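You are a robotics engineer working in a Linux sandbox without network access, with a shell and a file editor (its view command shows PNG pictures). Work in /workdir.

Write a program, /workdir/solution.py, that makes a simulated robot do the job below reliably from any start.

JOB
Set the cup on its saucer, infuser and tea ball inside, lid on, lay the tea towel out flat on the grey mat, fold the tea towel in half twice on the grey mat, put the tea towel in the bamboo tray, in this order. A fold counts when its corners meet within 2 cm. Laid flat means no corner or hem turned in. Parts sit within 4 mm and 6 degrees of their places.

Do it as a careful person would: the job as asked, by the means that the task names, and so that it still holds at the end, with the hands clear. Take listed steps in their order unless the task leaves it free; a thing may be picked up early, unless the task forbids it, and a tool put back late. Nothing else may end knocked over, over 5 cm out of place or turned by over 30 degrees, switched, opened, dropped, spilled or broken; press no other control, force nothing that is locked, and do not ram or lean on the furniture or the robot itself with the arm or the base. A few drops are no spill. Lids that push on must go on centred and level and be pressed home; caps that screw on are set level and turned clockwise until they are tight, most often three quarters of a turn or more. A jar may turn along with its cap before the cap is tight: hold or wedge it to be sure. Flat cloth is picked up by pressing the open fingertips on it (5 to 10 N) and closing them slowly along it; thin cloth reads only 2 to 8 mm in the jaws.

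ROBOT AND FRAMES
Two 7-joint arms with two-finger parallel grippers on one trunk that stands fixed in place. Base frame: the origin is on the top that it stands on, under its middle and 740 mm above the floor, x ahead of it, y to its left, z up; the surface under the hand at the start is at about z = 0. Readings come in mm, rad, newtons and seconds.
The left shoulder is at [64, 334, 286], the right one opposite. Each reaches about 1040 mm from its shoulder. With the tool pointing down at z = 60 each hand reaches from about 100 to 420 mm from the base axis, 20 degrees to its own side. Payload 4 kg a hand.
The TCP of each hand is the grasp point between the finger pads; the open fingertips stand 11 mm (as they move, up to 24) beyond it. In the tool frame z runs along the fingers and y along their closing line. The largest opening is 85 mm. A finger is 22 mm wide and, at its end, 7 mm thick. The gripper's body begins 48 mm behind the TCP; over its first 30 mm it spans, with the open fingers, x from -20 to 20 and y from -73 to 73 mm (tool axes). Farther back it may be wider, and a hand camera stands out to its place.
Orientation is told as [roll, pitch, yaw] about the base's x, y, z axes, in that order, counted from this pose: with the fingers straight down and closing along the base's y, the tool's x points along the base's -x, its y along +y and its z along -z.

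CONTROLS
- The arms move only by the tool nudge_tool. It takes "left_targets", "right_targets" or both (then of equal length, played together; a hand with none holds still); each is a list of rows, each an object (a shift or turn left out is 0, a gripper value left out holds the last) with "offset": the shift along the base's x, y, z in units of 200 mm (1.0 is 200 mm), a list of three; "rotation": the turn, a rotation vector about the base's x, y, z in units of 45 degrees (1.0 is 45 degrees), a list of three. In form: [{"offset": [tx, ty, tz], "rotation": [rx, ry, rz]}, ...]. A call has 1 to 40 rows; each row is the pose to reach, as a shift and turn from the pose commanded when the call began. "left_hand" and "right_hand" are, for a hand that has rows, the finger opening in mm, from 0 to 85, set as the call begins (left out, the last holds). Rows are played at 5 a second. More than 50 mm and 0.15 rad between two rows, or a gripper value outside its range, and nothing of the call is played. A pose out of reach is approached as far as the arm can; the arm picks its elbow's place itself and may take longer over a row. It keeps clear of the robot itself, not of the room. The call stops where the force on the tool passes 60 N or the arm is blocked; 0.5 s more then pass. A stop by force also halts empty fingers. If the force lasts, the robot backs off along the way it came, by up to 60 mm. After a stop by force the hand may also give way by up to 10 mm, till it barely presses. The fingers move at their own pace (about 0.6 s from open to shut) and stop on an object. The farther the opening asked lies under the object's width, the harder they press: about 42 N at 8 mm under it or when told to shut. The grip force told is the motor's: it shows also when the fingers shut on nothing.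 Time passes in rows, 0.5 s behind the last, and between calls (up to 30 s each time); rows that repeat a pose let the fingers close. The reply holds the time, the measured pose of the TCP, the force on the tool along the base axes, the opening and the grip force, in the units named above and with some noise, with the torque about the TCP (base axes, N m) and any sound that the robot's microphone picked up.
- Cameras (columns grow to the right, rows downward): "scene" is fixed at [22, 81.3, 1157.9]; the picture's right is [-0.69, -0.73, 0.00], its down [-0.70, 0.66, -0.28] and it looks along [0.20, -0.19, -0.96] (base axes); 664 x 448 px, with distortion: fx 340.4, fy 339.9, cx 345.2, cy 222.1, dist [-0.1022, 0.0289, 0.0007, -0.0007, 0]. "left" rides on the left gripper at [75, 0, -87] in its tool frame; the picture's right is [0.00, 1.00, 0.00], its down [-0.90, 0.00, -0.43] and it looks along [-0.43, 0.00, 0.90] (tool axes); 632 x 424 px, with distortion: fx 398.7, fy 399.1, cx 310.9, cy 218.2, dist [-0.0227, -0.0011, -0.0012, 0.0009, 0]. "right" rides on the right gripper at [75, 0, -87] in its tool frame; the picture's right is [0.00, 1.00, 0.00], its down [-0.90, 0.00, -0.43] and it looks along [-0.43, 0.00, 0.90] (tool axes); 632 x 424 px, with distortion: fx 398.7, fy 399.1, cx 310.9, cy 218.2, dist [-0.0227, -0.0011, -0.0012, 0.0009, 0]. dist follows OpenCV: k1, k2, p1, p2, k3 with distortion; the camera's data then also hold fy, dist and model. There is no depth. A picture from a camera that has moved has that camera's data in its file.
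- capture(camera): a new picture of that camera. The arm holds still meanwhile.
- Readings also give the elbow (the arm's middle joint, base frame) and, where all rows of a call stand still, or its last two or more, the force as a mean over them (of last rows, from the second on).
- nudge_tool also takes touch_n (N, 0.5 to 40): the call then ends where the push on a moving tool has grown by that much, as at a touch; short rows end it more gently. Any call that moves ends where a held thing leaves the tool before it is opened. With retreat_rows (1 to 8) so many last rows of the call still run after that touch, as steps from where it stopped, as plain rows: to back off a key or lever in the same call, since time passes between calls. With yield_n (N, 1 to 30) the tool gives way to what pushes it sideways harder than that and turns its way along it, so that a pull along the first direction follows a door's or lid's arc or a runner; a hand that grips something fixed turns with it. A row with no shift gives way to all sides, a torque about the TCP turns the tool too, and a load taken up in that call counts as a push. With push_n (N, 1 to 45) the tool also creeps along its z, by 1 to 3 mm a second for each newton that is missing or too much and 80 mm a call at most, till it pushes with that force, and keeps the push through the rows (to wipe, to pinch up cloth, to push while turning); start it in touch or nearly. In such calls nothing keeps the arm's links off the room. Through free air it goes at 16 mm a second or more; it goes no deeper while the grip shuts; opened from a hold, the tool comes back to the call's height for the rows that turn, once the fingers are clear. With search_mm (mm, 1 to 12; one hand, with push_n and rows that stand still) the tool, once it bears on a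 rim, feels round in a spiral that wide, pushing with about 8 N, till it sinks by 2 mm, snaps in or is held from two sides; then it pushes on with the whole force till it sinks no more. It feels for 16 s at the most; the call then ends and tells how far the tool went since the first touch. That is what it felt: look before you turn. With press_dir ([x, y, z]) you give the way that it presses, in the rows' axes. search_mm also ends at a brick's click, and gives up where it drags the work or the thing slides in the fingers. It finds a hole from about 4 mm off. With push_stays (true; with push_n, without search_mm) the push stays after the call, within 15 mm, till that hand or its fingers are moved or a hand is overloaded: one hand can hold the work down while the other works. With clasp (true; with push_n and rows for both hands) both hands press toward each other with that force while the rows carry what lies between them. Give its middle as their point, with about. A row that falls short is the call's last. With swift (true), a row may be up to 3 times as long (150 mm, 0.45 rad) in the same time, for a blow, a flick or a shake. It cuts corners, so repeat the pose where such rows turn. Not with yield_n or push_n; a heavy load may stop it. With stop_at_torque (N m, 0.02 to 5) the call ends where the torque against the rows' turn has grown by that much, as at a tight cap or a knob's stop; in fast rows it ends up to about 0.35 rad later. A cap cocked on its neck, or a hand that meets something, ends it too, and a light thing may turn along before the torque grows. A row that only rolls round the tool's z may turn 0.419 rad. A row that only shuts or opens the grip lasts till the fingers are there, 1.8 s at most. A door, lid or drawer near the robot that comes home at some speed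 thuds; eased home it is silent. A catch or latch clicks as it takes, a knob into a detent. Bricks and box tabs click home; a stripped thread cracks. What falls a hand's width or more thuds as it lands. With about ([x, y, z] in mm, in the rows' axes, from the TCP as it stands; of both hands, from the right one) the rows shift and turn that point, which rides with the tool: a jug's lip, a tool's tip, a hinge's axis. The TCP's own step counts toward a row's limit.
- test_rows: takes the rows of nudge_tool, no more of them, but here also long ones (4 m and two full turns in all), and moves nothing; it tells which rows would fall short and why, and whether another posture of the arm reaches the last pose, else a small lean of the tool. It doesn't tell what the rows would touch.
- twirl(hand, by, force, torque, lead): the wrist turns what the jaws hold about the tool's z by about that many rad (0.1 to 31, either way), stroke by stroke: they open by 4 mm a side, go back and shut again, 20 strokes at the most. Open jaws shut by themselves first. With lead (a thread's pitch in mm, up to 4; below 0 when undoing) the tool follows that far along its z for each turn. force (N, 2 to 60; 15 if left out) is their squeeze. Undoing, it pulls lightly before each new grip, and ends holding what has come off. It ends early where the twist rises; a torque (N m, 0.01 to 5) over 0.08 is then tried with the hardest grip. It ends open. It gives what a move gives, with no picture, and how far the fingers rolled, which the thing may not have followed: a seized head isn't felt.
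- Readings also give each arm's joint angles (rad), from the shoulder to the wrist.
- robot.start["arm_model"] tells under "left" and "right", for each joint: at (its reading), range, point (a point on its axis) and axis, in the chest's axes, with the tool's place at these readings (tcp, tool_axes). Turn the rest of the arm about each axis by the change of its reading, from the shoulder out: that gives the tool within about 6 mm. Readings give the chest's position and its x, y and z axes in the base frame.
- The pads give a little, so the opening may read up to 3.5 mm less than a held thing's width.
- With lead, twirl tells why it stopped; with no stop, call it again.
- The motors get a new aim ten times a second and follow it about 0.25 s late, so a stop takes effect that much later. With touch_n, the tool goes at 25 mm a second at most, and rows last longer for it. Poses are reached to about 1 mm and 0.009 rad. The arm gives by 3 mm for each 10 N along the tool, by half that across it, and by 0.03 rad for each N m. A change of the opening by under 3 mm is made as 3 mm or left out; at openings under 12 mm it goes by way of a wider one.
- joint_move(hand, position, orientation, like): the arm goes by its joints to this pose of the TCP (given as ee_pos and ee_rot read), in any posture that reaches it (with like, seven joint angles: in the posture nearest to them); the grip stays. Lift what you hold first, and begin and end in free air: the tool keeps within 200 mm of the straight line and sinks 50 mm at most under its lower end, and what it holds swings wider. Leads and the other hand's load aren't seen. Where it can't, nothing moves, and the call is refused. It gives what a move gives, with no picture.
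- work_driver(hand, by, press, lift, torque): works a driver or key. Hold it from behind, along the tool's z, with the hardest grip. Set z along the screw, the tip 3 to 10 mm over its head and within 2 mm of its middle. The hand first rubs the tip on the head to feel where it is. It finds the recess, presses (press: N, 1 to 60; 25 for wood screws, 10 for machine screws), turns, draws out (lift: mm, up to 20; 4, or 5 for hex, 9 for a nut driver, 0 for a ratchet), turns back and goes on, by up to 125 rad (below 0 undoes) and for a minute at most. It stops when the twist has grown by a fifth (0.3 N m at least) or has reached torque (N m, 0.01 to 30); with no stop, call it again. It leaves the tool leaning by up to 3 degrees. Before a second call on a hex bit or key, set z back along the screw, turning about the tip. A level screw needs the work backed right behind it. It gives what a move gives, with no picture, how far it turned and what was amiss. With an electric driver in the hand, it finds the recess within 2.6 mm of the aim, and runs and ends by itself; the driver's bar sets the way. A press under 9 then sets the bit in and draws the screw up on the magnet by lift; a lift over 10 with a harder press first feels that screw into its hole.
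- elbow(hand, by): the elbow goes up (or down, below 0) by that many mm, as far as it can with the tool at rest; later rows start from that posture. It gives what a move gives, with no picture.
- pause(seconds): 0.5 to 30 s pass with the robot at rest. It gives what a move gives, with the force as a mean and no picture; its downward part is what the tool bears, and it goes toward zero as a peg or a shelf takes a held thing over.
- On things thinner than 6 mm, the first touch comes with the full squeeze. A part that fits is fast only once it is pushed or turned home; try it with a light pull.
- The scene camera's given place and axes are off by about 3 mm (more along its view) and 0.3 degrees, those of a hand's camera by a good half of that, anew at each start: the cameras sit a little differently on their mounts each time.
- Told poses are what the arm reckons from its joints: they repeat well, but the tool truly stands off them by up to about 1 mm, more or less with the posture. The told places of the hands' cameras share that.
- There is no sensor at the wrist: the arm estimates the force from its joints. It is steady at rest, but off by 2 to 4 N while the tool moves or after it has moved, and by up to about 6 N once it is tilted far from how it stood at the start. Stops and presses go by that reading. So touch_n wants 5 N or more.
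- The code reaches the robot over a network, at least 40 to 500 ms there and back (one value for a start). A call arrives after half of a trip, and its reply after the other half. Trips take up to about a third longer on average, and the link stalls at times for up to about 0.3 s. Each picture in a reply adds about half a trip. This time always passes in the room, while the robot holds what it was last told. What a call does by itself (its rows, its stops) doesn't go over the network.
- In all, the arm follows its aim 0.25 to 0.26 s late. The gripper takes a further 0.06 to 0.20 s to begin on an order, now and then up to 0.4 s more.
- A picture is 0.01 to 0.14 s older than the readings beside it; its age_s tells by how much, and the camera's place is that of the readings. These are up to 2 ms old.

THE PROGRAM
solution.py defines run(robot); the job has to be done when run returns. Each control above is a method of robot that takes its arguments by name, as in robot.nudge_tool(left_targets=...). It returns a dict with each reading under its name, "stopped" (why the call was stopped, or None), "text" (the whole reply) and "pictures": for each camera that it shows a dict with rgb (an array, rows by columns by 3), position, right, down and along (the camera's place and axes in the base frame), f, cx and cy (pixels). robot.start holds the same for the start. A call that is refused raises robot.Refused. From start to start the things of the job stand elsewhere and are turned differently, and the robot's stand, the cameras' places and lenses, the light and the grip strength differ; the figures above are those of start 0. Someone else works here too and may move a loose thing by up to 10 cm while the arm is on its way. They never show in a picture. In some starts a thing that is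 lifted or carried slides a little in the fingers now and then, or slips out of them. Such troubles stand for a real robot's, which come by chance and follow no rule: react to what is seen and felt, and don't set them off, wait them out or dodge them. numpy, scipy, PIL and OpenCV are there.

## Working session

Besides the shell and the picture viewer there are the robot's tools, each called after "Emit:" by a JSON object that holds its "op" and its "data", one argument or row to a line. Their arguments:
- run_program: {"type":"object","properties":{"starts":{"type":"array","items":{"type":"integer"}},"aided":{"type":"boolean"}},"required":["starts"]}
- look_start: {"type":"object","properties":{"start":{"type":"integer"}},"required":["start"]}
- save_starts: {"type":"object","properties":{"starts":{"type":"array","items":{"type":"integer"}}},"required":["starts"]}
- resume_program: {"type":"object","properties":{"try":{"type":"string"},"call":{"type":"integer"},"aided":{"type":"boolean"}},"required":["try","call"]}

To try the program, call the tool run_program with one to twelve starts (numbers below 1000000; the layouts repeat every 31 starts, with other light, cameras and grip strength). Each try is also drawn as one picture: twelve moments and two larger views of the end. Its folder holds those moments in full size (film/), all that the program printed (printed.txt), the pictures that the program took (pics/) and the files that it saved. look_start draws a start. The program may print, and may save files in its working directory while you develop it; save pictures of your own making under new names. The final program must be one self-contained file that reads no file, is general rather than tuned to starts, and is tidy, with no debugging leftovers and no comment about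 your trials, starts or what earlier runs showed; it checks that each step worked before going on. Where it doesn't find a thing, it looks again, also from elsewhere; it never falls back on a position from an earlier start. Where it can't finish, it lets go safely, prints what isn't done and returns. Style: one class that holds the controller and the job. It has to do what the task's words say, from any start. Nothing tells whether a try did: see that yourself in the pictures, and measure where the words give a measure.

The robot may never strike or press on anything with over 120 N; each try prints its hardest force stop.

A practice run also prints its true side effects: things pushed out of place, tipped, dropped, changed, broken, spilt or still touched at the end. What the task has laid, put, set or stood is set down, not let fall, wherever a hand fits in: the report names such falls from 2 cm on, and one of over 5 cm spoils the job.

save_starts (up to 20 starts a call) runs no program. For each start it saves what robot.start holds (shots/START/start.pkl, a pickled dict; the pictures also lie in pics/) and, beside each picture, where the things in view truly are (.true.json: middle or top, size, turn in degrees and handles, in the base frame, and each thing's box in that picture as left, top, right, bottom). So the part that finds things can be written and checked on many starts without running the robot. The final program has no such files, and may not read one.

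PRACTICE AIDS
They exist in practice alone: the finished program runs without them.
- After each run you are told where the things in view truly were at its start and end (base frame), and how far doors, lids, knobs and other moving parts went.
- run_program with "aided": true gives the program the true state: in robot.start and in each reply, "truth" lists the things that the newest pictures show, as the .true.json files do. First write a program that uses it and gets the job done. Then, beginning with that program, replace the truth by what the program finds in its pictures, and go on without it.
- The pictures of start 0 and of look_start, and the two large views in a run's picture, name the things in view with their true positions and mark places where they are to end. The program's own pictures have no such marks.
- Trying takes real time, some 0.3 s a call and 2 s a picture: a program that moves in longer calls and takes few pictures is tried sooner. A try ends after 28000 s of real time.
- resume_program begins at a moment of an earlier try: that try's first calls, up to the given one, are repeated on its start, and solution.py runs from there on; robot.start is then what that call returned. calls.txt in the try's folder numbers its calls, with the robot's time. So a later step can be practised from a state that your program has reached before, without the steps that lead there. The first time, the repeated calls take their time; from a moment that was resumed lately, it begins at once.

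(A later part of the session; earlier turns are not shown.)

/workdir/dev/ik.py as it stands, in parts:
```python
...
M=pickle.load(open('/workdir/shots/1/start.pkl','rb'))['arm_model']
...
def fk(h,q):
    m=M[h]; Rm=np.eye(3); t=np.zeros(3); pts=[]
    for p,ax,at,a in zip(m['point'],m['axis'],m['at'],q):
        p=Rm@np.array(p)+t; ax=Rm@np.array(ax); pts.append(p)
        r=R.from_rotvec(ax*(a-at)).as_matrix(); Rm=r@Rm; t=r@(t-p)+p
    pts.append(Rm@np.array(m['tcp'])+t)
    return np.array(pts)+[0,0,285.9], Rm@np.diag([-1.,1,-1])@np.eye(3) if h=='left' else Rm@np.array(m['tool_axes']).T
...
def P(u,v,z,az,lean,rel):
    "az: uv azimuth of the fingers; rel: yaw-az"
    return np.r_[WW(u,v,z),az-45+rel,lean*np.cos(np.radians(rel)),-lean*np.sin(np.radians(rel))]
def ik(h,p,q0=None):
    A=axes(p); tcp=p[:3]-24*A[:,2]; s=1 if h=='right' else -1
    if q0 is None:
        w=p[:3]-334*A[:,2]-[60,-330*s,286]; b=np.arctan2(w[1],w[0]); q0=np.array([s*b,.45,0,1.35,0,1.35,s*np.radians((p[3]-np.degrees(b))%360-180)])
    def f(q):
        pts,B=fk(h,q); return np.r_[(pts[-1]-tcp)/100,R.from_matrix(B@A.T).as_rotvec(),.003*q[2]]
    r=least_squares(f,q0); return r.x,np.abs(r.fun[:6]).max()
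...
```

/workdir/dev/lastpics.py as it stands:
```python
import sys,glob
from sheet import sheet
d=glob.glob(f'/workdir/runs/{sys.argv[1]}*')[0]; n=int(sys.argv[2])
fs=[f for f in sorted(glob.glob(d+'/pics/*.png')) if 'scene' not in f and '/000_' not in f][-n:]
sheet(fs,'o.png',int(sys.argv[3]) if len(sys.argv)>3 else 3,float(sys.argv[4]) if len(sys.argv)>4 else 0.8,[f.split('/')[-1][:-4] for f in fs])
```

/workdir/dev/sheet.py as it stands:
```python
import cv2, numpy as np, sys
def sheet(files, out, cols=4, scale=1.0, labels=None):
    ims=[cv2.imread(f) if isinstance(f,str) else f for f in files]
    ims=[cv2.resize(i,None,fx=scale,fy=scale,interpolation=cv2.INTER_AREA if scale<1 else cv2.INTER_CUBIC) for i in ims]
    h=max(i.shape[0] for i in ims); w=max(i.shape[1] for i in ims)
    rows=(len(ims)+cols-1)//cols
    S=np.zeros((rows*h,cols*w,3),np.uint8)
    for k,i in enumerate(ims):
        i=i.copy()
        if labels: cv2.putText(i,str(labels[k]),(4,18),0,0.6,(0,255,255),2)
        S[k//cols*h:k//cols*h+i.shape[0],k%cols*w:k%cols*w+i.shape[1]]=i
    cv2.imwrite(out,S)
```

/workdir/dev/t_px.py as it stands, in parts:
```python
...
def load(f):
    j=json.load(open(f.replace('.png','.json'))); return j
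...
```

```bash
cd /workdir/dev; cat x7.py; grep -n "def turn_to_tray" -A60 old/101/p_cloth.py; cat ik.py
```

```text
def finish(s,way,yaw):
    t = s.look_at_towel("right", s.tray["centre"], yaw, 370, 14)
    print(spread3(s),s.frame(t)[3],s.things['tea towel']['top_z'],s.outside(s.tray,t['outline']).max())
def to_tray(s, stack, inside=10, W=40, off=0, end=55):
    middle, across, along, size = s.frame(stack)
    back = stack["outline"][np.abs((stack["outline"] - middle) @ along - off) < 20]
    spine = middle + ((back - middle) @ across).min() * across+off*along
    pose = s.pinch_poses("right", spine + inside*across, across, W)
    pose = [p for p in pose if s.heading(p[3])@along<0][0]
    s.pinch({"right": pose}, W); print('w',s.width('right'),cs(s)); s.capture('right')
    way = s.heading(s.azimuth(s.along) + (s.tray["yaw"] - s.azimuth(s.along) + 45) % 90 - 45)
    def course(*places):
        return [s.make_pose("right", s.tray["centre"] + ahead * way - off*np.cross(UP,way)+height * UP, s.azimuth(way) + 90) for ahead, height in places]
    s.carry({"right": [s.shifted(pose, 100 * UP + 40 * across), s.shifted(pose, 190 * UP + 110 * across)] + course((-220, 190))}, step=30, hold=2); print(cs(s)); s.capture('right')
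    s.carry({"right": course((-170, 130), (-70, 110), (end-35, 50), (end, 22), (end, 10))}, step=20); print(cs(s)); s.capture('right')
    s.let_go(["right"], 40)
    finish(s,way,s.azimuth(way) + 90)
def experiment(s):
    greys(s)
    t=s.see_towel(s.capture('right'),s.site_point(-40,70),10)
    f,k=variant([('to_tray',dict(inside=22,W=62)),('to_tray',dict(inside=17,W=52,off=15))]); globals()[f](s,t,**k)
def by_middle(s, stack, turn=0, W=85, du=0, dv=0):
    middle, across, along, size = s.frame(stack)
    d=s.heading(s.azimuth(across)+turn); p=middle+du*across+dv*along
    pose = min(s.pinch_poses("right", p, d, W),key=lambda p:abs(s.twist('right',p)-180))
    s.go({'left':s.rest_pose('left'),'right':s.shifted(pose,150*UP)},opening=W); s.go({'right':s.shifted(pose,12*UP)}); s.holding.add('right')
    s.move({'right': s.shifted(pose, -25 * UP)}, step=5, rigid=True, touch_n=6); s.grip(['right'], 0, hold=1, push_n=8)
    print('w',s.width('right'),cs(s)); s.capture('right')
    a = s.heading(s.azimuth(s.across) + (s.tray["yaw"] - s.azimuth(s.across) + 45) % 90 - 45); yaw=pose[3]+s.wrapped(s.azimuth(a)-s.azimuth(across))
    goal=np.r_[s.tray['centre']+du*a+dv*np.cross(UP,a),yaw,0,0]
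    s.carry({'right':s.shifted(pose,100*UP)},step=20,hold=2); print(cs(s)); s.capture('right')
    s.carry({'right':[s.shifted(goal,100*UP),s.shifted(goal,18*UP)]},step=25)
    s.move({'right':goal},step=4,touch_n=5,rigid=True); print(cs(s)); s.capture('right')
    for w in (30,55,72,W): s.grip(['right'],w,hold=1,push_n=6)
    print(cs(s)); s.let_go(['right'],W)
    finish(s,a,s.azimuth(a) - 90)
def experiment(s):
    greys(s)
    t=s.see_towel(s.capture('right'),s.site_point(-40,70),10)
    f,k=variant([('by_middle',dict()),('by_middle',dict(turn=90))]); globals()[f](s,t,**k)
def by_two(s, stack, W=46, inside=18, near=22, far=38, spread=18):
    middle, across, along, size = s.frame(stack)
    def spine(off):
        back = stack["outline"][np.abs((stack["outline"] - middle) @ along - off) < 12]
        return middle + (((back - middle) @ across).min()+inside) * across+off*along
    yaw=s.azimuth(across)+180; a,b=near-size[1]/2,size[1]/2-far
    right=s.table_pose('right',spine(a),yaw,0); left=s.table_pose('left',spine(b),yaw,-15)
    s.pinch({'right':right},W); print('w',s.width('right'),cs(s)); s.capture('right')
    right=s.pose('right')+[0,0,8,0,0,-25]; s.go({'right':right},rigid=True); print('room',s.between_hands((left,right),W))
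    s.pinch({'left':left},W); print('w',s.width('left'),cs(s)); s.capture('left')
    way = s.heading(s.azimuth(-s.along) + (s.tray["yaw"] - s.azimuth(-s.along) + 45) % 90 - 45)
    def pair(c,way,pitch,half=(b-a-W+6)/2):
        side=np.cross(UP,way); y=yaw+s.wrapped(s.azimuth(way)-yaw)
        return {'left':np.r_[c-half*side,y,pitch,spread],'right':np.r_[c+half*side,y,pitch,-spread]}
    c=(s.pose('left')[:3]+s.pose('right')[:3])/2; half=s.gap(s.pose('left'),s.pose('right'))/2; print('half',half)
    def path(*ps): return {h:[pair(*p,half=half)[h] for p in ps] for h in HANDS}
    T=s.tray['centre']; off=(a+b)/2*-np.cross(UP,way)
    s.carry(path((c+90*UP+30*across,-across,-15),(c+185*UP+110*across,-across,-15)),step=25,hold=2); print(cs(s)); s.capture('left')
    mid=s.heading(s.azimuth(way)-45)
    s.carry(path(((c+T)/2+100*across+195*UP,mid,-15),(T+off-70*way+195*UP,way,-15)),step=30,hold=3); print(cs(s)); s.capture('left')
    s.carry(path(*[(T+off+d*way+z*UP,way,p) for d,z,p in ((-65,150,-15),(-40,118,-15),(20,75,-15),(58,25,-15),(62,10,-15))]),step=18); print(cs(s)); s.capture('left')
    s.let_go(HANDS,36)
    finish(s,way,225)
def experiment(s):
    greys(s)
    t=s.see_towel(s.capture('right'),s.site_point(-40,70),10)
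    f,k=variant([('by_two',dict())]); globals()[f](s,t,**k)
def slide(s,stack,goal,turn):
    middle, across, along, size = s.frame(stack)
    pose=s.table_pose('right',middle,s.azimuth(across)+180,0)
    s.go({'left':s.rest_pose('left'),'right':s.shifted(pose,150*UP)},opening=85); s.go({'right':s.shifted(pose,5*UP)}); s.holding.add('right')
    s.move({'right': s.shifted(pose, -25 * UP)}, step=5, rigid=True, touch_n=5); p=s.pose('right')
    print(s.move({'right':[p+[0,0,0,turn,0,0],np.r_[goal[:2],p[2],p[3]+turn,0,0]]},step=20,rigid=True,push_n=5)); print(cs(s)); s.capture('right')
    s.holding.clear(); s.go({'right':s.raised('right',60)})
def tow(s, stack, inside=7, W=32, z=48, end=70):
    middle, across, along, size = s.frame(stack)
    back = stack["outline"][np.abs((stack["outline"] - middle) @ along) < 20]
    spine = middle + ((back - middle) @ across).max() * across
    pose = [p for p in s.pinch_poses("right", spine - inside*across, across, W) if s.heading(p[3])@along<0][0]
    s.pinch({"right": pose}, W); print('w',s.width('right'),cs(s)); s.capture('right')
    way = s.heading(s.azimuth(s.across) + (s.tray["yaw"] - s.azimuth(s.across) + 45) % 90 - 45)
    def course(*places):
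        return [s.make_pose("right", s.tray["centre"] + ahead * way + height * UP, s.azimuth(way) - 90) for ahead, height in places]
    s.carry({"right": course((-140, z), (-70, z))}, step=15); print(cs(s)); s.capture('right')
    s.carry({"right": course((-10, 25), (end, 12))}, step=15); print(cs(s)); s.capture('right')
    s.let_go(["right"], 26)
    finish(s,way,s.azimuth(way) - 90)
def experiment(s):
    greys(s)
    t=s.see_towel(s.capture('right'),s.site_point(-40,70),10)
    goal=s.tray['centre']-250*s.across; slide(s,t,goal,180)
    t=s.look_at_towel('right',goal,225,380,10)
    tow(s,t)
def tow_apex(s, stack, inside=14, W=46, z=48):
    a = s.heading(s.azimuth(s.across) + (s.tray["yaw"] - s.azimuth(s.across) + 45) % 90 - 45); b=np.cross(UP,a); way=s.unit(150*a+180*b)
    goal=s.tray['centre']-300*way
    middle, across, along, size = s.frame(stack)
    pose=s.table_pose('right',middle,s.azimuth(across)+180,0)
    s.go({'right':s.shifted(pose,100*UP)},opening=85); s.go({'right':s.shifted(pose,5*UP)}); s.holding.add('right')
    s.move({'right': s.shifted(pose, -25 * UP)}, step=5, rigid=True, touch_n=5); p=s.pose('right')
    mid=middle+((goal-middle)@b)*b
    print(s.move({'right':[np.r_[q[:2],p[2],s.azimuth(a)+180,0,0] for q in (mid+30*a,goal)]},step=25,push_n=5)); print(cs(s))
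    s.holding.clear(); s.go({'right':s.raised('right',60)})
    stack=s.look_at_towel('right',goal,225,380,8)
    apex=stack['outline'][np.argmax(stack['outline']@way)]
    pose = min(s.pinch_poses("right", apex - inside*way, way, W),key=lambda p:abs(s.twist('right',p)-200))
    s.pinch({"right": pose}, W); print('w',s.width('right'),cs(s)); s.capture('right')
    def course(*places):
        return [np.r_[s.tray["centre"] + ahead * way + height * UP, pose[3],0,0] for ahead, height in places]
    s.carry({"right": course((-180, z), (-70, z))}, step=15); print(cs(s)); s.capture('right')
    s.carry({"right": course((20, 35), (100, 14))}, step=15); print(cs(s)); s.capture('right')
    s.let_go(["right"], 26)
    finish(s,a,s.azimuth(a) - 90)
def experiment(s):
    greys(s)
    t=s.see_towel(s.capture('right'),s.site_point(40,70),10)
    f,k=variant([('tow',dict(inside=12,W=44)),('tow_apex',dict())]); globals()[f](s,t,**k)
431:    def turn_to_tray(self, stack):
432-        """Press the open fingertips on the folded towel and slide it round, until its first fold faces the tray."""
433-        middle, across, _, _ = self.frame(stack)
434-        pose = self.table_pose("right", middle, self.azimuth(across) + 180, 0)
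435-        self.tray = self.find_tray([self.look("right", self.tray["centre"], pose[3] + 45, 480)]) or self.tray
436-        goal = self.tray["centre"] - 255 * self.tray_way()
437-        self.go({"right": [self.shifted(pose, 150 * UP), self.shifted(pose, 5 * UP)]})
438-        self.move({"right": self.shifted(pose, -25 * UP)}, step=5, rigid=True, touch_n=5)
439-        turned = self.pose("right") + [0, 0, 0, self.wrapped(self.azimuth(self.tray_way()) - self.azimuth(across)) + 90, 0, 0]
440-        self.go({"right": np.r_[goal[:2], turned[2:]]}, step=15, rigid=True, push_n=5)
441-        return self.check_fold(self.look_at_towel("right", goal, turned[3], 380, 10), (LONG / 2, SHORT / 2))
442-
443-    def draw_into_tray(self, stack):
444-        """Pinch all layers at the first fold and draw the towel low over the rim, so that they stay together."""
445-        _, across, along, _ = self.frame(stack)
446-        way = self.tray_way()
447-        point = self.edge_middle(stack, across) - 24 * across - 15 * along
448-        self.pinch({"right": self.table_pose("right", point, self.azimuth(across) - 90, 0)}, WIDE)
449-        middle = self.tray["centre"] - 15 * np.cross(UP, way)
450-        self.carry({"right": [self.make_pose("right", middle + ahead * way + height * UP, self.azimuth(way) - 90)
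451-                              for ahead, height in ((-175, 35), (-150, 50), (-70, 50), (-10, 32), (65, 16))]}, step=15)
452-        self.move({"right": self.shifted(self.pose("right"), -15 * UP)}, step=4, rigid=True, touch_n=5)
453-        for opening in (25, 45, WIDE):
454-            self.grip(["right"], opening, hold=1, push_n=5)
455-        self.let_go(["right"], WIDE)
456-        stack = self.look_at_towel("right", self.tray["centre"], self.azimuth(way) - 90, 370, 14)
457-        if self.outside(self.tray, self.check_fold(stack, (LONG / 2, SHORT / 2))["outline"]).max() > -4:
458-            raise Trouble("the towel lies on the tray's rim")
459-
460-    # -------------------------------------------------------------------- the job
461-
462-    def put_towel_away(self):
463-        """Spread and fold the towel and put it in the tray; after a mishap it is spread out anew."""
464-        self.plan_site()
465-        for _ in range(5):
466-            towel = self.spread_towel(self.search_towel())
467-            try:
468-                return self.draw_into_tray(self.turn_to_tray(self.fold_again(self.fold_once(towel))))
469-            except Trouble as trouble:
470-                self.note(trouble)
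471-                self.put_down_towel()
472-        raise Trouble("the towel does not come out neatly folded")
473-
474-    def run(self):
475-        jobs = ["put the tea set together", "lay out, fold and put away the towel"]
476-        try:
477-            self.survey_table()
478-            self.assemble()
479-            jobs.pop(0)
480-            self.put_towel_away()
481-        except (Trouble, self.robot.Refused) as trouble:
482-            print(f"Not done: {'; '.join(jobs)} ({trouble}).")
483-            self.put_down_towel()
484-        self.move({hand: self.retire(hand) for hand in HANDS})
import pickle, numpy as np
from scipy.spatial.transform import Rotation as R
from scipy.optimize import least_squares
np.set_printoptions(suppress=True,precision=0,linewidth=200)
M=pickle.load(open('/workdir/shots/1/start.pkl','rb'))['arm_model']
Q=.5**.5
def UV(p): return np.stack([Q*(p[...,0]-p[...,1]),Q*(p[...,0]+p[...,1]),p[...,2]],-1)
def WW(u,v,z=0): return np.array([Q*(u+v),Q*(v-u),z])
def fk(h,q):
    m=M[h]; Rm=np.eye(3); t=np.zeros(3); pts=[]
    for p,ax,at,a in zip(m['point'],m['axis'],m['at'],q):
        p=Rm@np.array(p)+t; ax=Rm@np.array(ax); pts.append(p)
        r=R.from_rotvec(ax*(a-at)).as_matrix(); Rm=r@Rm; t=r@(t-p)+p
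    pts.append(Rm@np.array(m['tcp'])+t)
    return np.array(pts)+[0,0,285.9], Rm@np.diag([-1.,1,-1])@np.eye(3) if h=='left' else Rm@np.array(m['tool_axes']).T
def axes(p): return (R.from_euler('z',p[3],degrees=True)*R.from_rotvec([p[5],-p[4],0],degrees=True)).as_matrix()@np.diag([-1.,1,-1])
def P(u,v,z,az,lean,rel):
    "az: uv azimuth of the fingers; rel: yaw-az"
    return np.r_[WW(u,v,z),az-45+rel,lean*np.cos(np.radians(rel)),-lean*np.sin(np.radians(rel))]
def ik(h,p,q0=None):
    A=axes(p); tcp=p[:3]-24*A[:,2]; s=1 if h=='right' else -1
    if q0 is None:
        w=p[:3]-334*A[:,2]-[60,-330*s,286]; b=np.arctan2(w[1],w[0]); q0=np.array([s*b,.45,0,1.35,0,1.35,s*np.radians((p[3]-np.degrees(b))%360-180)])
    def f(q):
        pts,B=fk(h,q); return np.r_[(pts[-1]-tcp)/100,R.from_matrix(B@A.T).as_rotvec(),.003*q[2]]
    r=least_squares(f,q0); return r.x,np.abs(r.fun[:6]).max()
def show(h,ps):
    q=None
    for p in ps:
        q,e=ik(h,p,q); pts=UV(fk(h,q)[0]); print(np.degrees(q),'err %.2f'%e,'elbow',pts[3],'wrist',pts[5])
if __name__=='__main__':
    for name,ps in {
     'L>R cam opp':[P(240,360,0,-110,65,90),P(380,290,130,-90,55,180),P(520,285,10,-70,45,270)],
     'L>R cam under':[P(240,360,0,-110,65,-90),P(380,290,130,-90,55,0),P(520,285,10,-70,45,90)],
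     'R>L cam opp':[P(520,360,0,-60,65,-90),P(380,290,130,-90,55,-180),P(240,285,10,-120,45,-270)],
     'R>L cam under':[P(520,360,0,-60,65,90),P(380,290,130,-90,55,0),P(240,285,10,-120,45,-90)]}.items():
        print(name); show('left',ps)
    for name,ps in {
     'side cam opp':[P(430,365,0,180,60,90),P(430,230,130,180,55,180),P(430,90,10,180,45,270)],
     'side cam under':[P(430,365,0,180,60,-90),P(430,230,130,180,55,0),P(430,90,10,180,45,90)],
     'side from left':[P(450,365,0,0,60,-90),P(450,365,0,0,60,90)][:1],
     'side from left2':[P(450,365,0,0,60,90)]}.items():
        print(name); show('right',ps)
```

```bash
cd /workdir/dev; cat > lay.py <<'EOF'
import pickle, numpy as np
T=pickle.load(open('truths.pkl','rb'))
Q=.5**.5
UV=lambda p:(round(Q*(p[0]-p[1])),round(Q*(p[0]+p[1])))
for k in range(31):
    t={x['name']:x for x in T[k]}
    c=np.mean([t[n]['centre'] for n in ('tall tea cup','tea ball')],0); sa=UV(t['wooden saucer']['centre']); tr=UV(t['bamboo tray']['centre'])
    lo=max(sa[0]+52,UV(c)[0]+115); hi=tr[0]-124
    print(k,'tea',UV(c),'saucer',sa,'tray',tr,round(t['bamboo tray']['yaw']),'lo',lo,'hi',hi,'site',(lo+hi)//2,'mat',UV(t['grey mat']['top']))
EOF
python3 lay.py
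```

```text
0 tea (88, 192) saucer (173, -4) tray (728, 202) 135 lo 225 hi 604 site 414 mat (371, 55)
1 tea (42, 191) saucer (177, -11) tray (688, 202) 134 lo 229 hi 564 site 396 mat (370, 54)
2 tea (72, 196) saucer (170, -44) tray (665, 207) 136 lo 222 hi 541 site 381 mat (370, 54)
3 tea (84, 202) saucer (157, 3) tray (702, 200) 137 lo 209 hi 578 site 393 mat (370, 54)
4 tea (85, 188) saucer (169, -32) tray (662, 204) 136 lo 221 hi 538 site 379 mat (370, 54)
5 tea (50, 205) saucer (180, 11) tray (689, 192) 133 lo 232 hi 565 site 398 mat (370, 54)
6 tea (60, 196) saucer (136, -41) tray (680, 206) 133 lo 188 hi 556 site 372 mat (370, 54)
7 tea (84, 214) saucer (146, -43) tray (660, 197) 138 lo 199 hi 536 site 367 mat (370, 54)
8 tea (56, 182) saucer (162, -13) tray (687, 202) 136 lo 214 hi 563 site 388 mat (371, 55)
9 tea (62, 177) saucer (143, -27) tray (646, 197) 131 lo 195 hi 522 site 358 mat (371, 55)
10 tea (70, 204) saucer (147, -21) tray (678, 200) 136 lo 199 hi 554 site 376 mat (371, 55)
11 tea (55, 198) saucer (151, -12) tray (708, 197) 133 lo 203 hi 584 site 393 mat (370, 54)
12 tea (72, 208) saucer (162, 8) tray (680, 190) 135 lo 214 hi 556 site 385 mat (370, 54)
13 tea (75, 182) saucer (153, -42) tray (680, 190) 135 lo 205 hi 556 site 380 mat (370, 54)
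14 tea (48, 198) saucer (161, -42) tray (680, 190) 135 lo 213 hi 556 site 384 mat (370, 54)
15 tea (68, 193) saucer (161, 2) tray (705, 203) 137 lo 213 hi 581 site 397 mat (371, 55)
16 tea (78, 211) saucer (121, 12) tray (678, 200) 135 lo 193 hi 554 site 373 mat (371, 55)
17 tea (77, 204) saucer (113, 11) tray (666, 199) 134 lo 192 hi 542 site 367 mat (370, 54)
18 tea (69, 195) saucer (148, -41) tray (694, 198) 136 lo 200 hi 570 site 385 mat (370, 54)
19 tea (54, 212) saucer (163, 4) tray (680, 190) 135 lo 215 hi 556 site 385 mat (370, 54)
20 tea (76, 203) saucer (154, -41) tray (675, 200) 131 lo 206 hi 551 site 378 mat (370, 54)
21 tea (34, 198) saucer (161, -4) tray (725, 192) 133 lo 213 hi 601 site 407 mat (370, 54)
22 tea (69, 200) saucer (153, -15) tray (683, 198) 137 lo 205 hi 559 site 382 mat (370, 54)
23 tea (40, 195) saucer (148, -40) tray (711, 194) 138 lo 200 hi 587 site 393 mat (370, 54)
24 tea (30, 229) saucer (120, 40) tray (617, 254) 133 lo 172 hi 493 site 332 mat (320, 105)
25 tea (76, 200) saucer (120, 11) tray (676, 204) 136 lo 191 hi 552 site 371 mat (371, 55)
26 tea (52, 191) saucer (165, -44) tray (689, 203) 132 lo 217 hi 565 site 391 mat (370, 54)
27 tea (62, 197) saucer (148, -30) tray (650, 196) 132 lo 200 hi 526 site 363 mat (371, 55)
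28 tea (48, 205) saucer (166, -39) tray (680, 190) 135 lo 218 hi 556 site 387 mat (371, 55)
29 tea (64, 205) saucer (165, 0) tray (663, 197) 135 lo 217 hi 539 site 378 mat (371, 55)
30 tea (16, 207) saucer (148, -47) tray (630, 190) 135 lo 200 hi 506 site 353 mat (320, 55)
```

```bash
cd /workdir/dev; cat > ik2.py <<'EOF'
from ik import *
def run(h,ps,flip):
    q,e=ik(h,ps[0])
    if flip:
        q=q+[0,0,0,0,-np.pi*np.sign(q[4]),-2*q[5],-np.pi*np.sign(q[6])]
    for p in ps:
        q,e=ik(h,p,q); pts=UV(fk(h,q)[0]); print(np.degrees(q),'err %.2f'%e,'wrist',pts[5])
for rel in (-90,90):
  for flip in (0,1):
    print('rel',rel,'flip',flip)
    run('left',[P(400,360,140,-90,60,rel),P(400,340,0,-90,60,rel),P(390,320,150,-70,58,rel),P(370,350,150,-45,55,rel),P(360,380,150,-20,52,rel),P(350,395,110,0,50,rel),P(340,290,85,0,50,rel),P(330,140,12,0,50,rel),P(305,140,30,0,45,rel),P(290,160,160,0,10,rel),P(200,300,200,0,0,rel),P(145,463,240,0,0,rel)],flip)
print(np.degrees(M['left']['range']))
EOF
python3 ik2.py
```

```text
rel -90 flip 0
[ 13.  73.  -0.  36. -49. 106.  34.] err 0.00 wrist [400. 649. 307.]
[ 14.  84.   0.  37. -48.  97.  42.] err 0.00 wrist [400. 629. 167.]
[ 12.  54.  -0.  78. -58.  78.  42.] err 0.00 wrist [293. 586. 327.]
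[  9.  41.  -0. 104. -75.  57.  49.] err 0.00 wrist [177. 543. 341.]
[  12.   33.   -0.  122. -105.   41.   59.] err 0.00 wrist [113. 470. 355.]
[  22.   35.    0.  132. -152.   39.   82.] err 0.00 wrist [ 94. 395. 324.]
[  42.   39.    0.  139. -177.   48.   90.] err 0.00 wrist [ 85. 290. 299.]
[  72.   53.    0.  134. -205.   56.   86.] err 0.00 wrist [ 74. 140. 226.]
[  72.   46.   -0.  136. -207.   46.   89.] err 0.00 wrist [ 69. 140. 266.]
[  60.   25.    0.   99. -176.  -46.   73.] err 0.00 wrist [232. 160. 488.]
[  41.   16.    0.  103. -180.  -60.   94.] err 0.00 wrist [200. 300. 534.]
[  16.   13.   -0.  100. -180.  -67.  119.] err 0.00 wrist [145. 463. 574.]
rel -90 flip 1
[  13.   73.    0.   36.  130. -106. -146.] err 0.00 wrist [400. 649. 307.]
[  14.   84.    0.   37.  132.  -97. -138.] err 0.00 wrist [400. 629. 167.]
[  12.   54.   -0.   78.  122.  -78. -138.] err 0.00 wrist [293. 586. 327.]
[   9.   41.   -0.  104.  105.  -57. -131.] err 0.00 wrist [177. 543. 341.]
[  12.   33.   -0.  122.   75.  -41. -121.] err 0.00 wrist [113. 470. 355.]
[ 22.  35.  -0. 132.  29. -39. -98.] err 0.00 wrist [ 95. 395. 324.]
[ 42.  39.   0. 139.   3. -48. -90.] err 0.00 wrist [ 85. 290. 299.]
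[ 72.  53.  -0. 134. -25. -56. -94.] err 0.00 wrist [ 75. 140. 226.]
[ 72.  46.  -0. 136. -27. -46. -91.] err 0.00 wrist [ 69. 140. 266.]
[  60.   25.    0.   99.    4.   46. -107.] err 0.00 wrist [232. 160. 488.]
[ 41.  16.  -0. 103.  -0.  60. -86.] err 0.00 wrist [200. 300. 533.]
[ 16.  13.  -0. 100.  -0.  67. -61.] err 0.00 wrist [145. 463. 573.]
rel 90 flip 0
[  13.   73.    0.   36.  -50.  106. -146.] err 0.00 wrist [400. 649. 307.]
[  14.   84.   -0.   37.  -48.   97. -138.] err 0.00 wrist [400. 629. 167.]
[  12.   54.   -0.   78.  -58.   78. -138.] err 0.00 wrist [293. 586. 327.]
[   9.   41.    0.  105.  -75.   57. -131.] err 0.00 wrist [177. 543. 341.]
[  12.   33.   -0.  122. -105.   41. -121.] err 0.00 wrist [113. 470. 355.]
[  22.   35.    0.  133. -152.   39.  -98.] err 0.00 wrist [ 94. 395. 324.]
[  42.   39.   -0.  139. -177.   48.  -90.] err 0.00 wrist [ 84. 290. 299.]
[  72.   53.    0.  134. -205.   56.  -94.] err 0.00 wrist [ 74. 140. 226.]
[  72.   46.   -0.  136. -207.   46.  -91.] err 0.00 wrist [ 69. 140. 266.]
[  60.   25.    0.   99. -176.  -46. -108.] err 0.00 wrist [232. 160. 488.]
[  41.   16.    0.  103. -180.  -60.  -86.] err 0.00 wrist [200. 300. 533.]
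[  16.   13.   -0.  100. -180.  -67.  -61.] err 0.00 wrist [145. 463. 573.]
rel 90 flip 1
[  13.   73.    0.   36.  130. -106.   34.] err 0.00 wrist [400. 649. 307.]
[ 14.  84.  -0.  37. 131. -97.  42.] err 0.00 wrist [400. 629. 167.]
[ 12.  54.   0.  78. 122. -78.  42.] err 0.00 wrist [293. 586. 327.]
[  9.  41.   0. 104. 105. -57.  49.] err 0.00 wrist [177. 543. 341.]
[ 12.  33.   0. 122.  75. -41.  59.] err 0.00 wrist [113. 470. 355.]
[ 22.  35.  -0. 132.  29. -39.  82.] err 0.00 wrist [ 95. 395. 324.]
[ 42.  39.   0. 139.   3. -48.  90.] err 0.00 wrist [ 85. 290. 299.]
[ 72.  53.   0. 134. -25. -56.  86.] err 0.00 wrist [ 75. 140. 226.]
[ 72.  46.  -0. 136. -27. -46.  89.] err 0.00 wrist [ 69. 140. 266.]
[60. 25. -0. 99.  4. 46. 73.] err 0.00 wrist [232. 160. 488.]
[ 41.  16.  -0. 103.   0.  60.  94.] err 0.00 wrist [200. 300. 534.]
[ 16.  13.   0. 100.   0.  67. 119.] err 0.00 wrist [145. 463. 574.]
[[-175.  175.]
 [-126.  126.]
 [-175.  175.]
 [   2.  145.]
 [-175.  175.]
 [-117.  117.]
 [-175.  175.]]
```

```bash
cd /workdir/dev; python3 lastpics.py 129_start1 6 3 0.9; ls ../runs/129_start1/pics
```

```text
096_left.json
096_left.png
097_left.json
097_left.png
109_left.json
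109_left.png
110_right.json
110_right.png
112_left.json
112_left.png
114_left.json
114_left.png
115_right.json
115_right.png
121_left.json
121_left.png
123_left.json
123_left.png
126_left.json
126_left.png
129_left.json
129_left.png
```

View /workdir/dev/o.png

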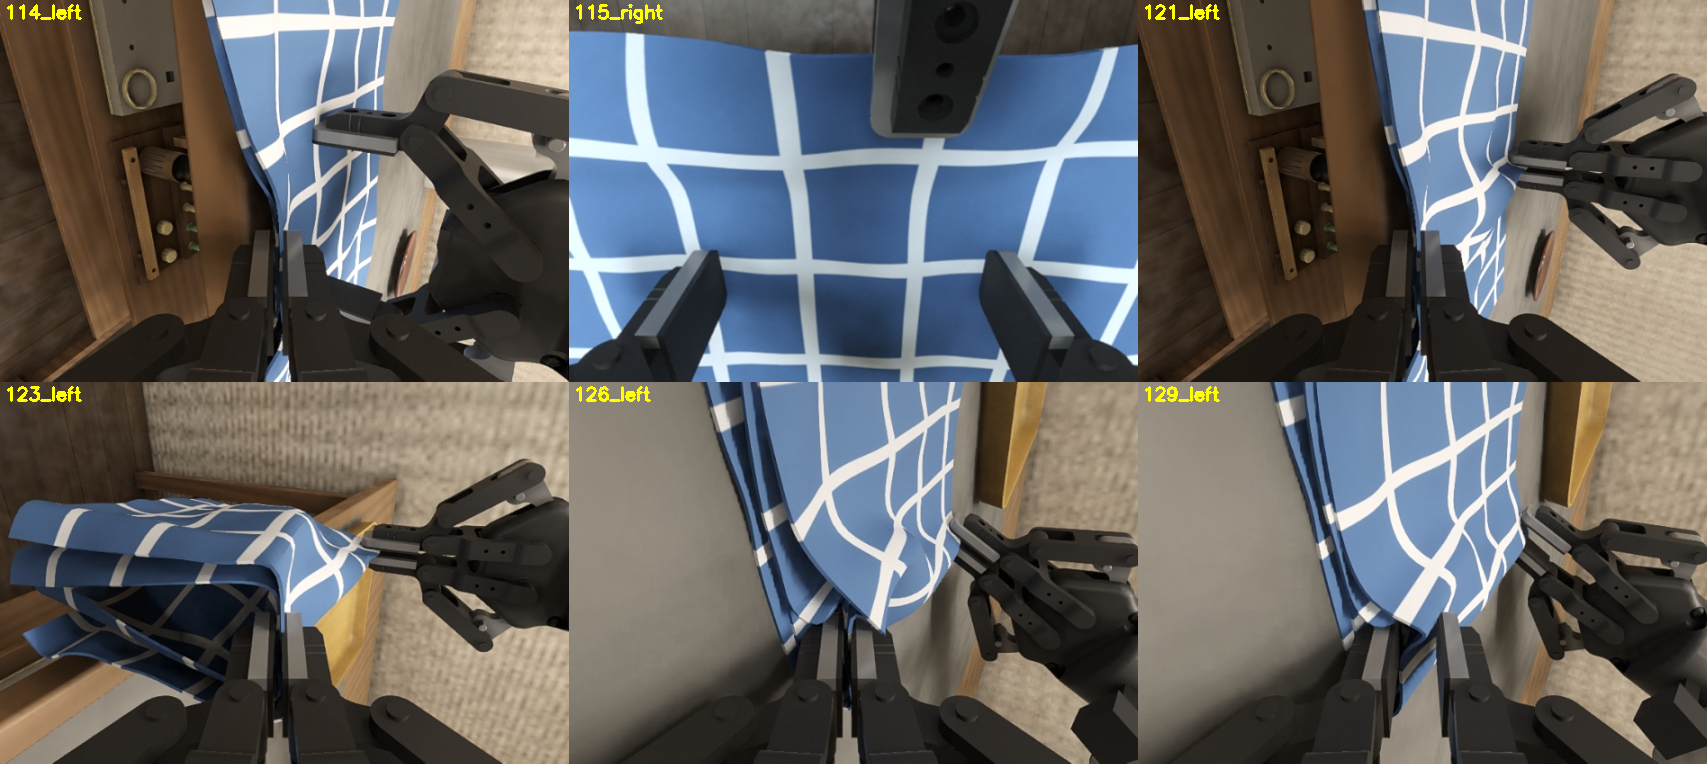

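```bash
cd /workdir/dev; ls -t x*.py | head -30; grep -ln "def tow" x*.py; for f in $(grep -ln "lengthwise\|def tow" x*.py | grep -v x7); do echo "== $f"; cat $f; done | head -120
```

```text
xx.py
xj.py
xg.py
xi.py
xh.py
xw.py
xt.py
xf.py
xe.py
xd.py
xc.py
xb.py
xa.py
x9.py
x8.py
x7.py
xlib2.py
x6.py
x5.py
x4.py
x1.py
x3.py
xlib.py
x2.py
x7.py
x8.py
x9.py
== x1.py
traced('drag_by_corner','stretch_and_lay','pinch','pull_taut','lay_for_next_corner','lay_by_hem','search_towel','fold_lengthwise','fold_crosswise','put_in_tray','second_corner','best_hem_hold')
def experiment(s):
    s.truth_site(); s.LIMIT=330
    try:
        s.put_in_tray(s.fold_crosswise(s.fold_lengthwise(s.spread_towel(s.search_towel())))); log('DONE'); print('DONE')
    except Trouble as t:
        log('!! end',t); print(t); s.put_down_towel()
== x8.py
def tow(s, stack, inside=7, W=46, z=85, end=70, off=0, pitch=0, path=None):
    middle, across, along, size = s.frame(stack); way=s.tray_way()
    yaw=s.azimuth(across)+180
    pose = s.table_pose("right", s.edge_middle(stack,across) - inside*across+off*along, yaw,0)
    s.pinch({"right": pose}, W); print('w',s.width('right'),cs(s)); s.capture('right')
    def course(*places):
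        return [s.make_pose("right", s.tray["centre"] + ahead * way + off*along+height * UP, yaw+s.wrapped(s.azimuth(way)-s.azimuth(across)),p) for ahead, height,p in places]
    s.go({'left':s.view_pose('left',s.tray['centre']-130*way+40*UP,s.azimuth(way)-75,330,45)},opening=85)
    s.carry({"right": course((-175,z*.7,pitch),(-140, z,pitch))}, step=15); print(cs(s)); s.capture('left')
    s.carry({"right": course((-60, z,pitch))}, step=15); print(cs(s)); s.capture('left')
    s.carry({"right": course((0, 40,pitch), (end-20, 14,0),(end,12,0))}, step=15); print(cs(s)); s.capture('right')
    s.move({'right':s.shifted(s.pose('right'),-15*UP)},step=4,touch_n=5,rigid=True); s.grip(['right'],W+10,hold=2,push_n=4)
    s.let_go(["right"], W+10)
    t = s.look_at_towel("right", s.tray["centre"], s.azimuth(way) - 90, 370, 14)
    print(spread3(s),s.frame(t)[3],s.things['tea towel']['top_z'],s.outside(s.tray,t['outline']).max())
def experiment(s):
    greys(s)
    t=s.see_towel(s.capture('right'),s.site_point(40,70),10)
    tow(s,t,**variant([dict(off=-10),dict(W=38,off=-10,inside=5,z=70,pitch=20)]))
== x9.py
def turn(s, stack):
    middle, across, _, _ = s.frame(stack)
    pose = s.table_pose("right", middle, s.azimuth(across) + 180, 0)
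    goal = s.tray["centre"] - 255 * s.tray_way()
    s.go({"right": [s.shifted(pose, 150 * UP), s.shifted(pose, 5 * UP)]},opening=85)
    s.move({"right": s.shifted(pose, -25 * UP)}, step=5, rigid=True, touch_n=5)
    turned = s.pose("right") + [0, 0, 0, s.wrapped(s.azimuth(s.tray_way()) - s.azimuth(across)) + 90, 0, 0]
    s.go({"right": [np.r_[goal[:2], turned[2:]]]}, step=15, rigid=True, push_n=5)
    return s.look_at_towel("right", goal, turned[3], 380, 10)
def tow(s, stack, inside=24, W=62, z=50, end=55, off=-15, push=5, rev=True):
    middle, across, along, size = s.frame(stack); way=s.tray_way(); side=np.cross(UP,way)
    pose = s.table_pose("right", s.edge_middle(stack,across) - inside*across+off*along, s.azimuth(across)-90,0)
    s.pinch({"right": pose}, W); print('w',s.width('right'),s.pose('right')[2],cs(s)); s.capture('right')
    def course(*places):
        return [s.make_pose("right", s.tray["centre"] + ahead * way + off*side+height * UP, s.azimuth(way)-90) for ahead, height in places]
    s.go({'left':s.view_pose('left',s.tray['centre']-170*way+20*UP,s.azimuth(way)-50,330,35)},opening=85)
    s.carry({"right": course((-175,z*.7),(-150, z))}, step=15); print(cs(s)); s.capture('left')
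    c=np.array(s.things['tea towel']['own_corners'])
    if s.gap(c[:,None],c[None]).max()>70: return
    s.carry({"right": course((-70, z))}, step=15); print(cs(s)); s.capture('left')
    s.carry({"right": course((-10, 32), (end, 16))}, step=15); print(cs(s)); s.capture('left')
    s.move({'right':s.shifted(s.pose('right'),-15*UP)},step=4,touch_n=5,rigid=True)
    for w in (25,45,W): s.grip(['right'],w,hold=1,push_n=push)
    print(cs(s)); s.capture('right')
    s.let_go(["right"], W)
    t = s.look_at_towel("right", s.tray["centre"], s.azimuth(way) - 90, 370, 14)
    print(spread3(s),s.frame(t)[3],s.things['tea towel']['top_z'],s.outside(s.tray,t['outline']).max())
def experiment(s):
    greys(s); v=variant([dict(),dict(inside=36,W=60,off=0)])
    t=s.see_towel(s.capture('right'),s.site_point(-40,70),10); print(cs(s))
    if s.frame(t)[3][0]<s.frame(t)[3][1]: t=turn(s,t); print('turned at call',s.n,cs(s))
    tow(s,t,**v)
```

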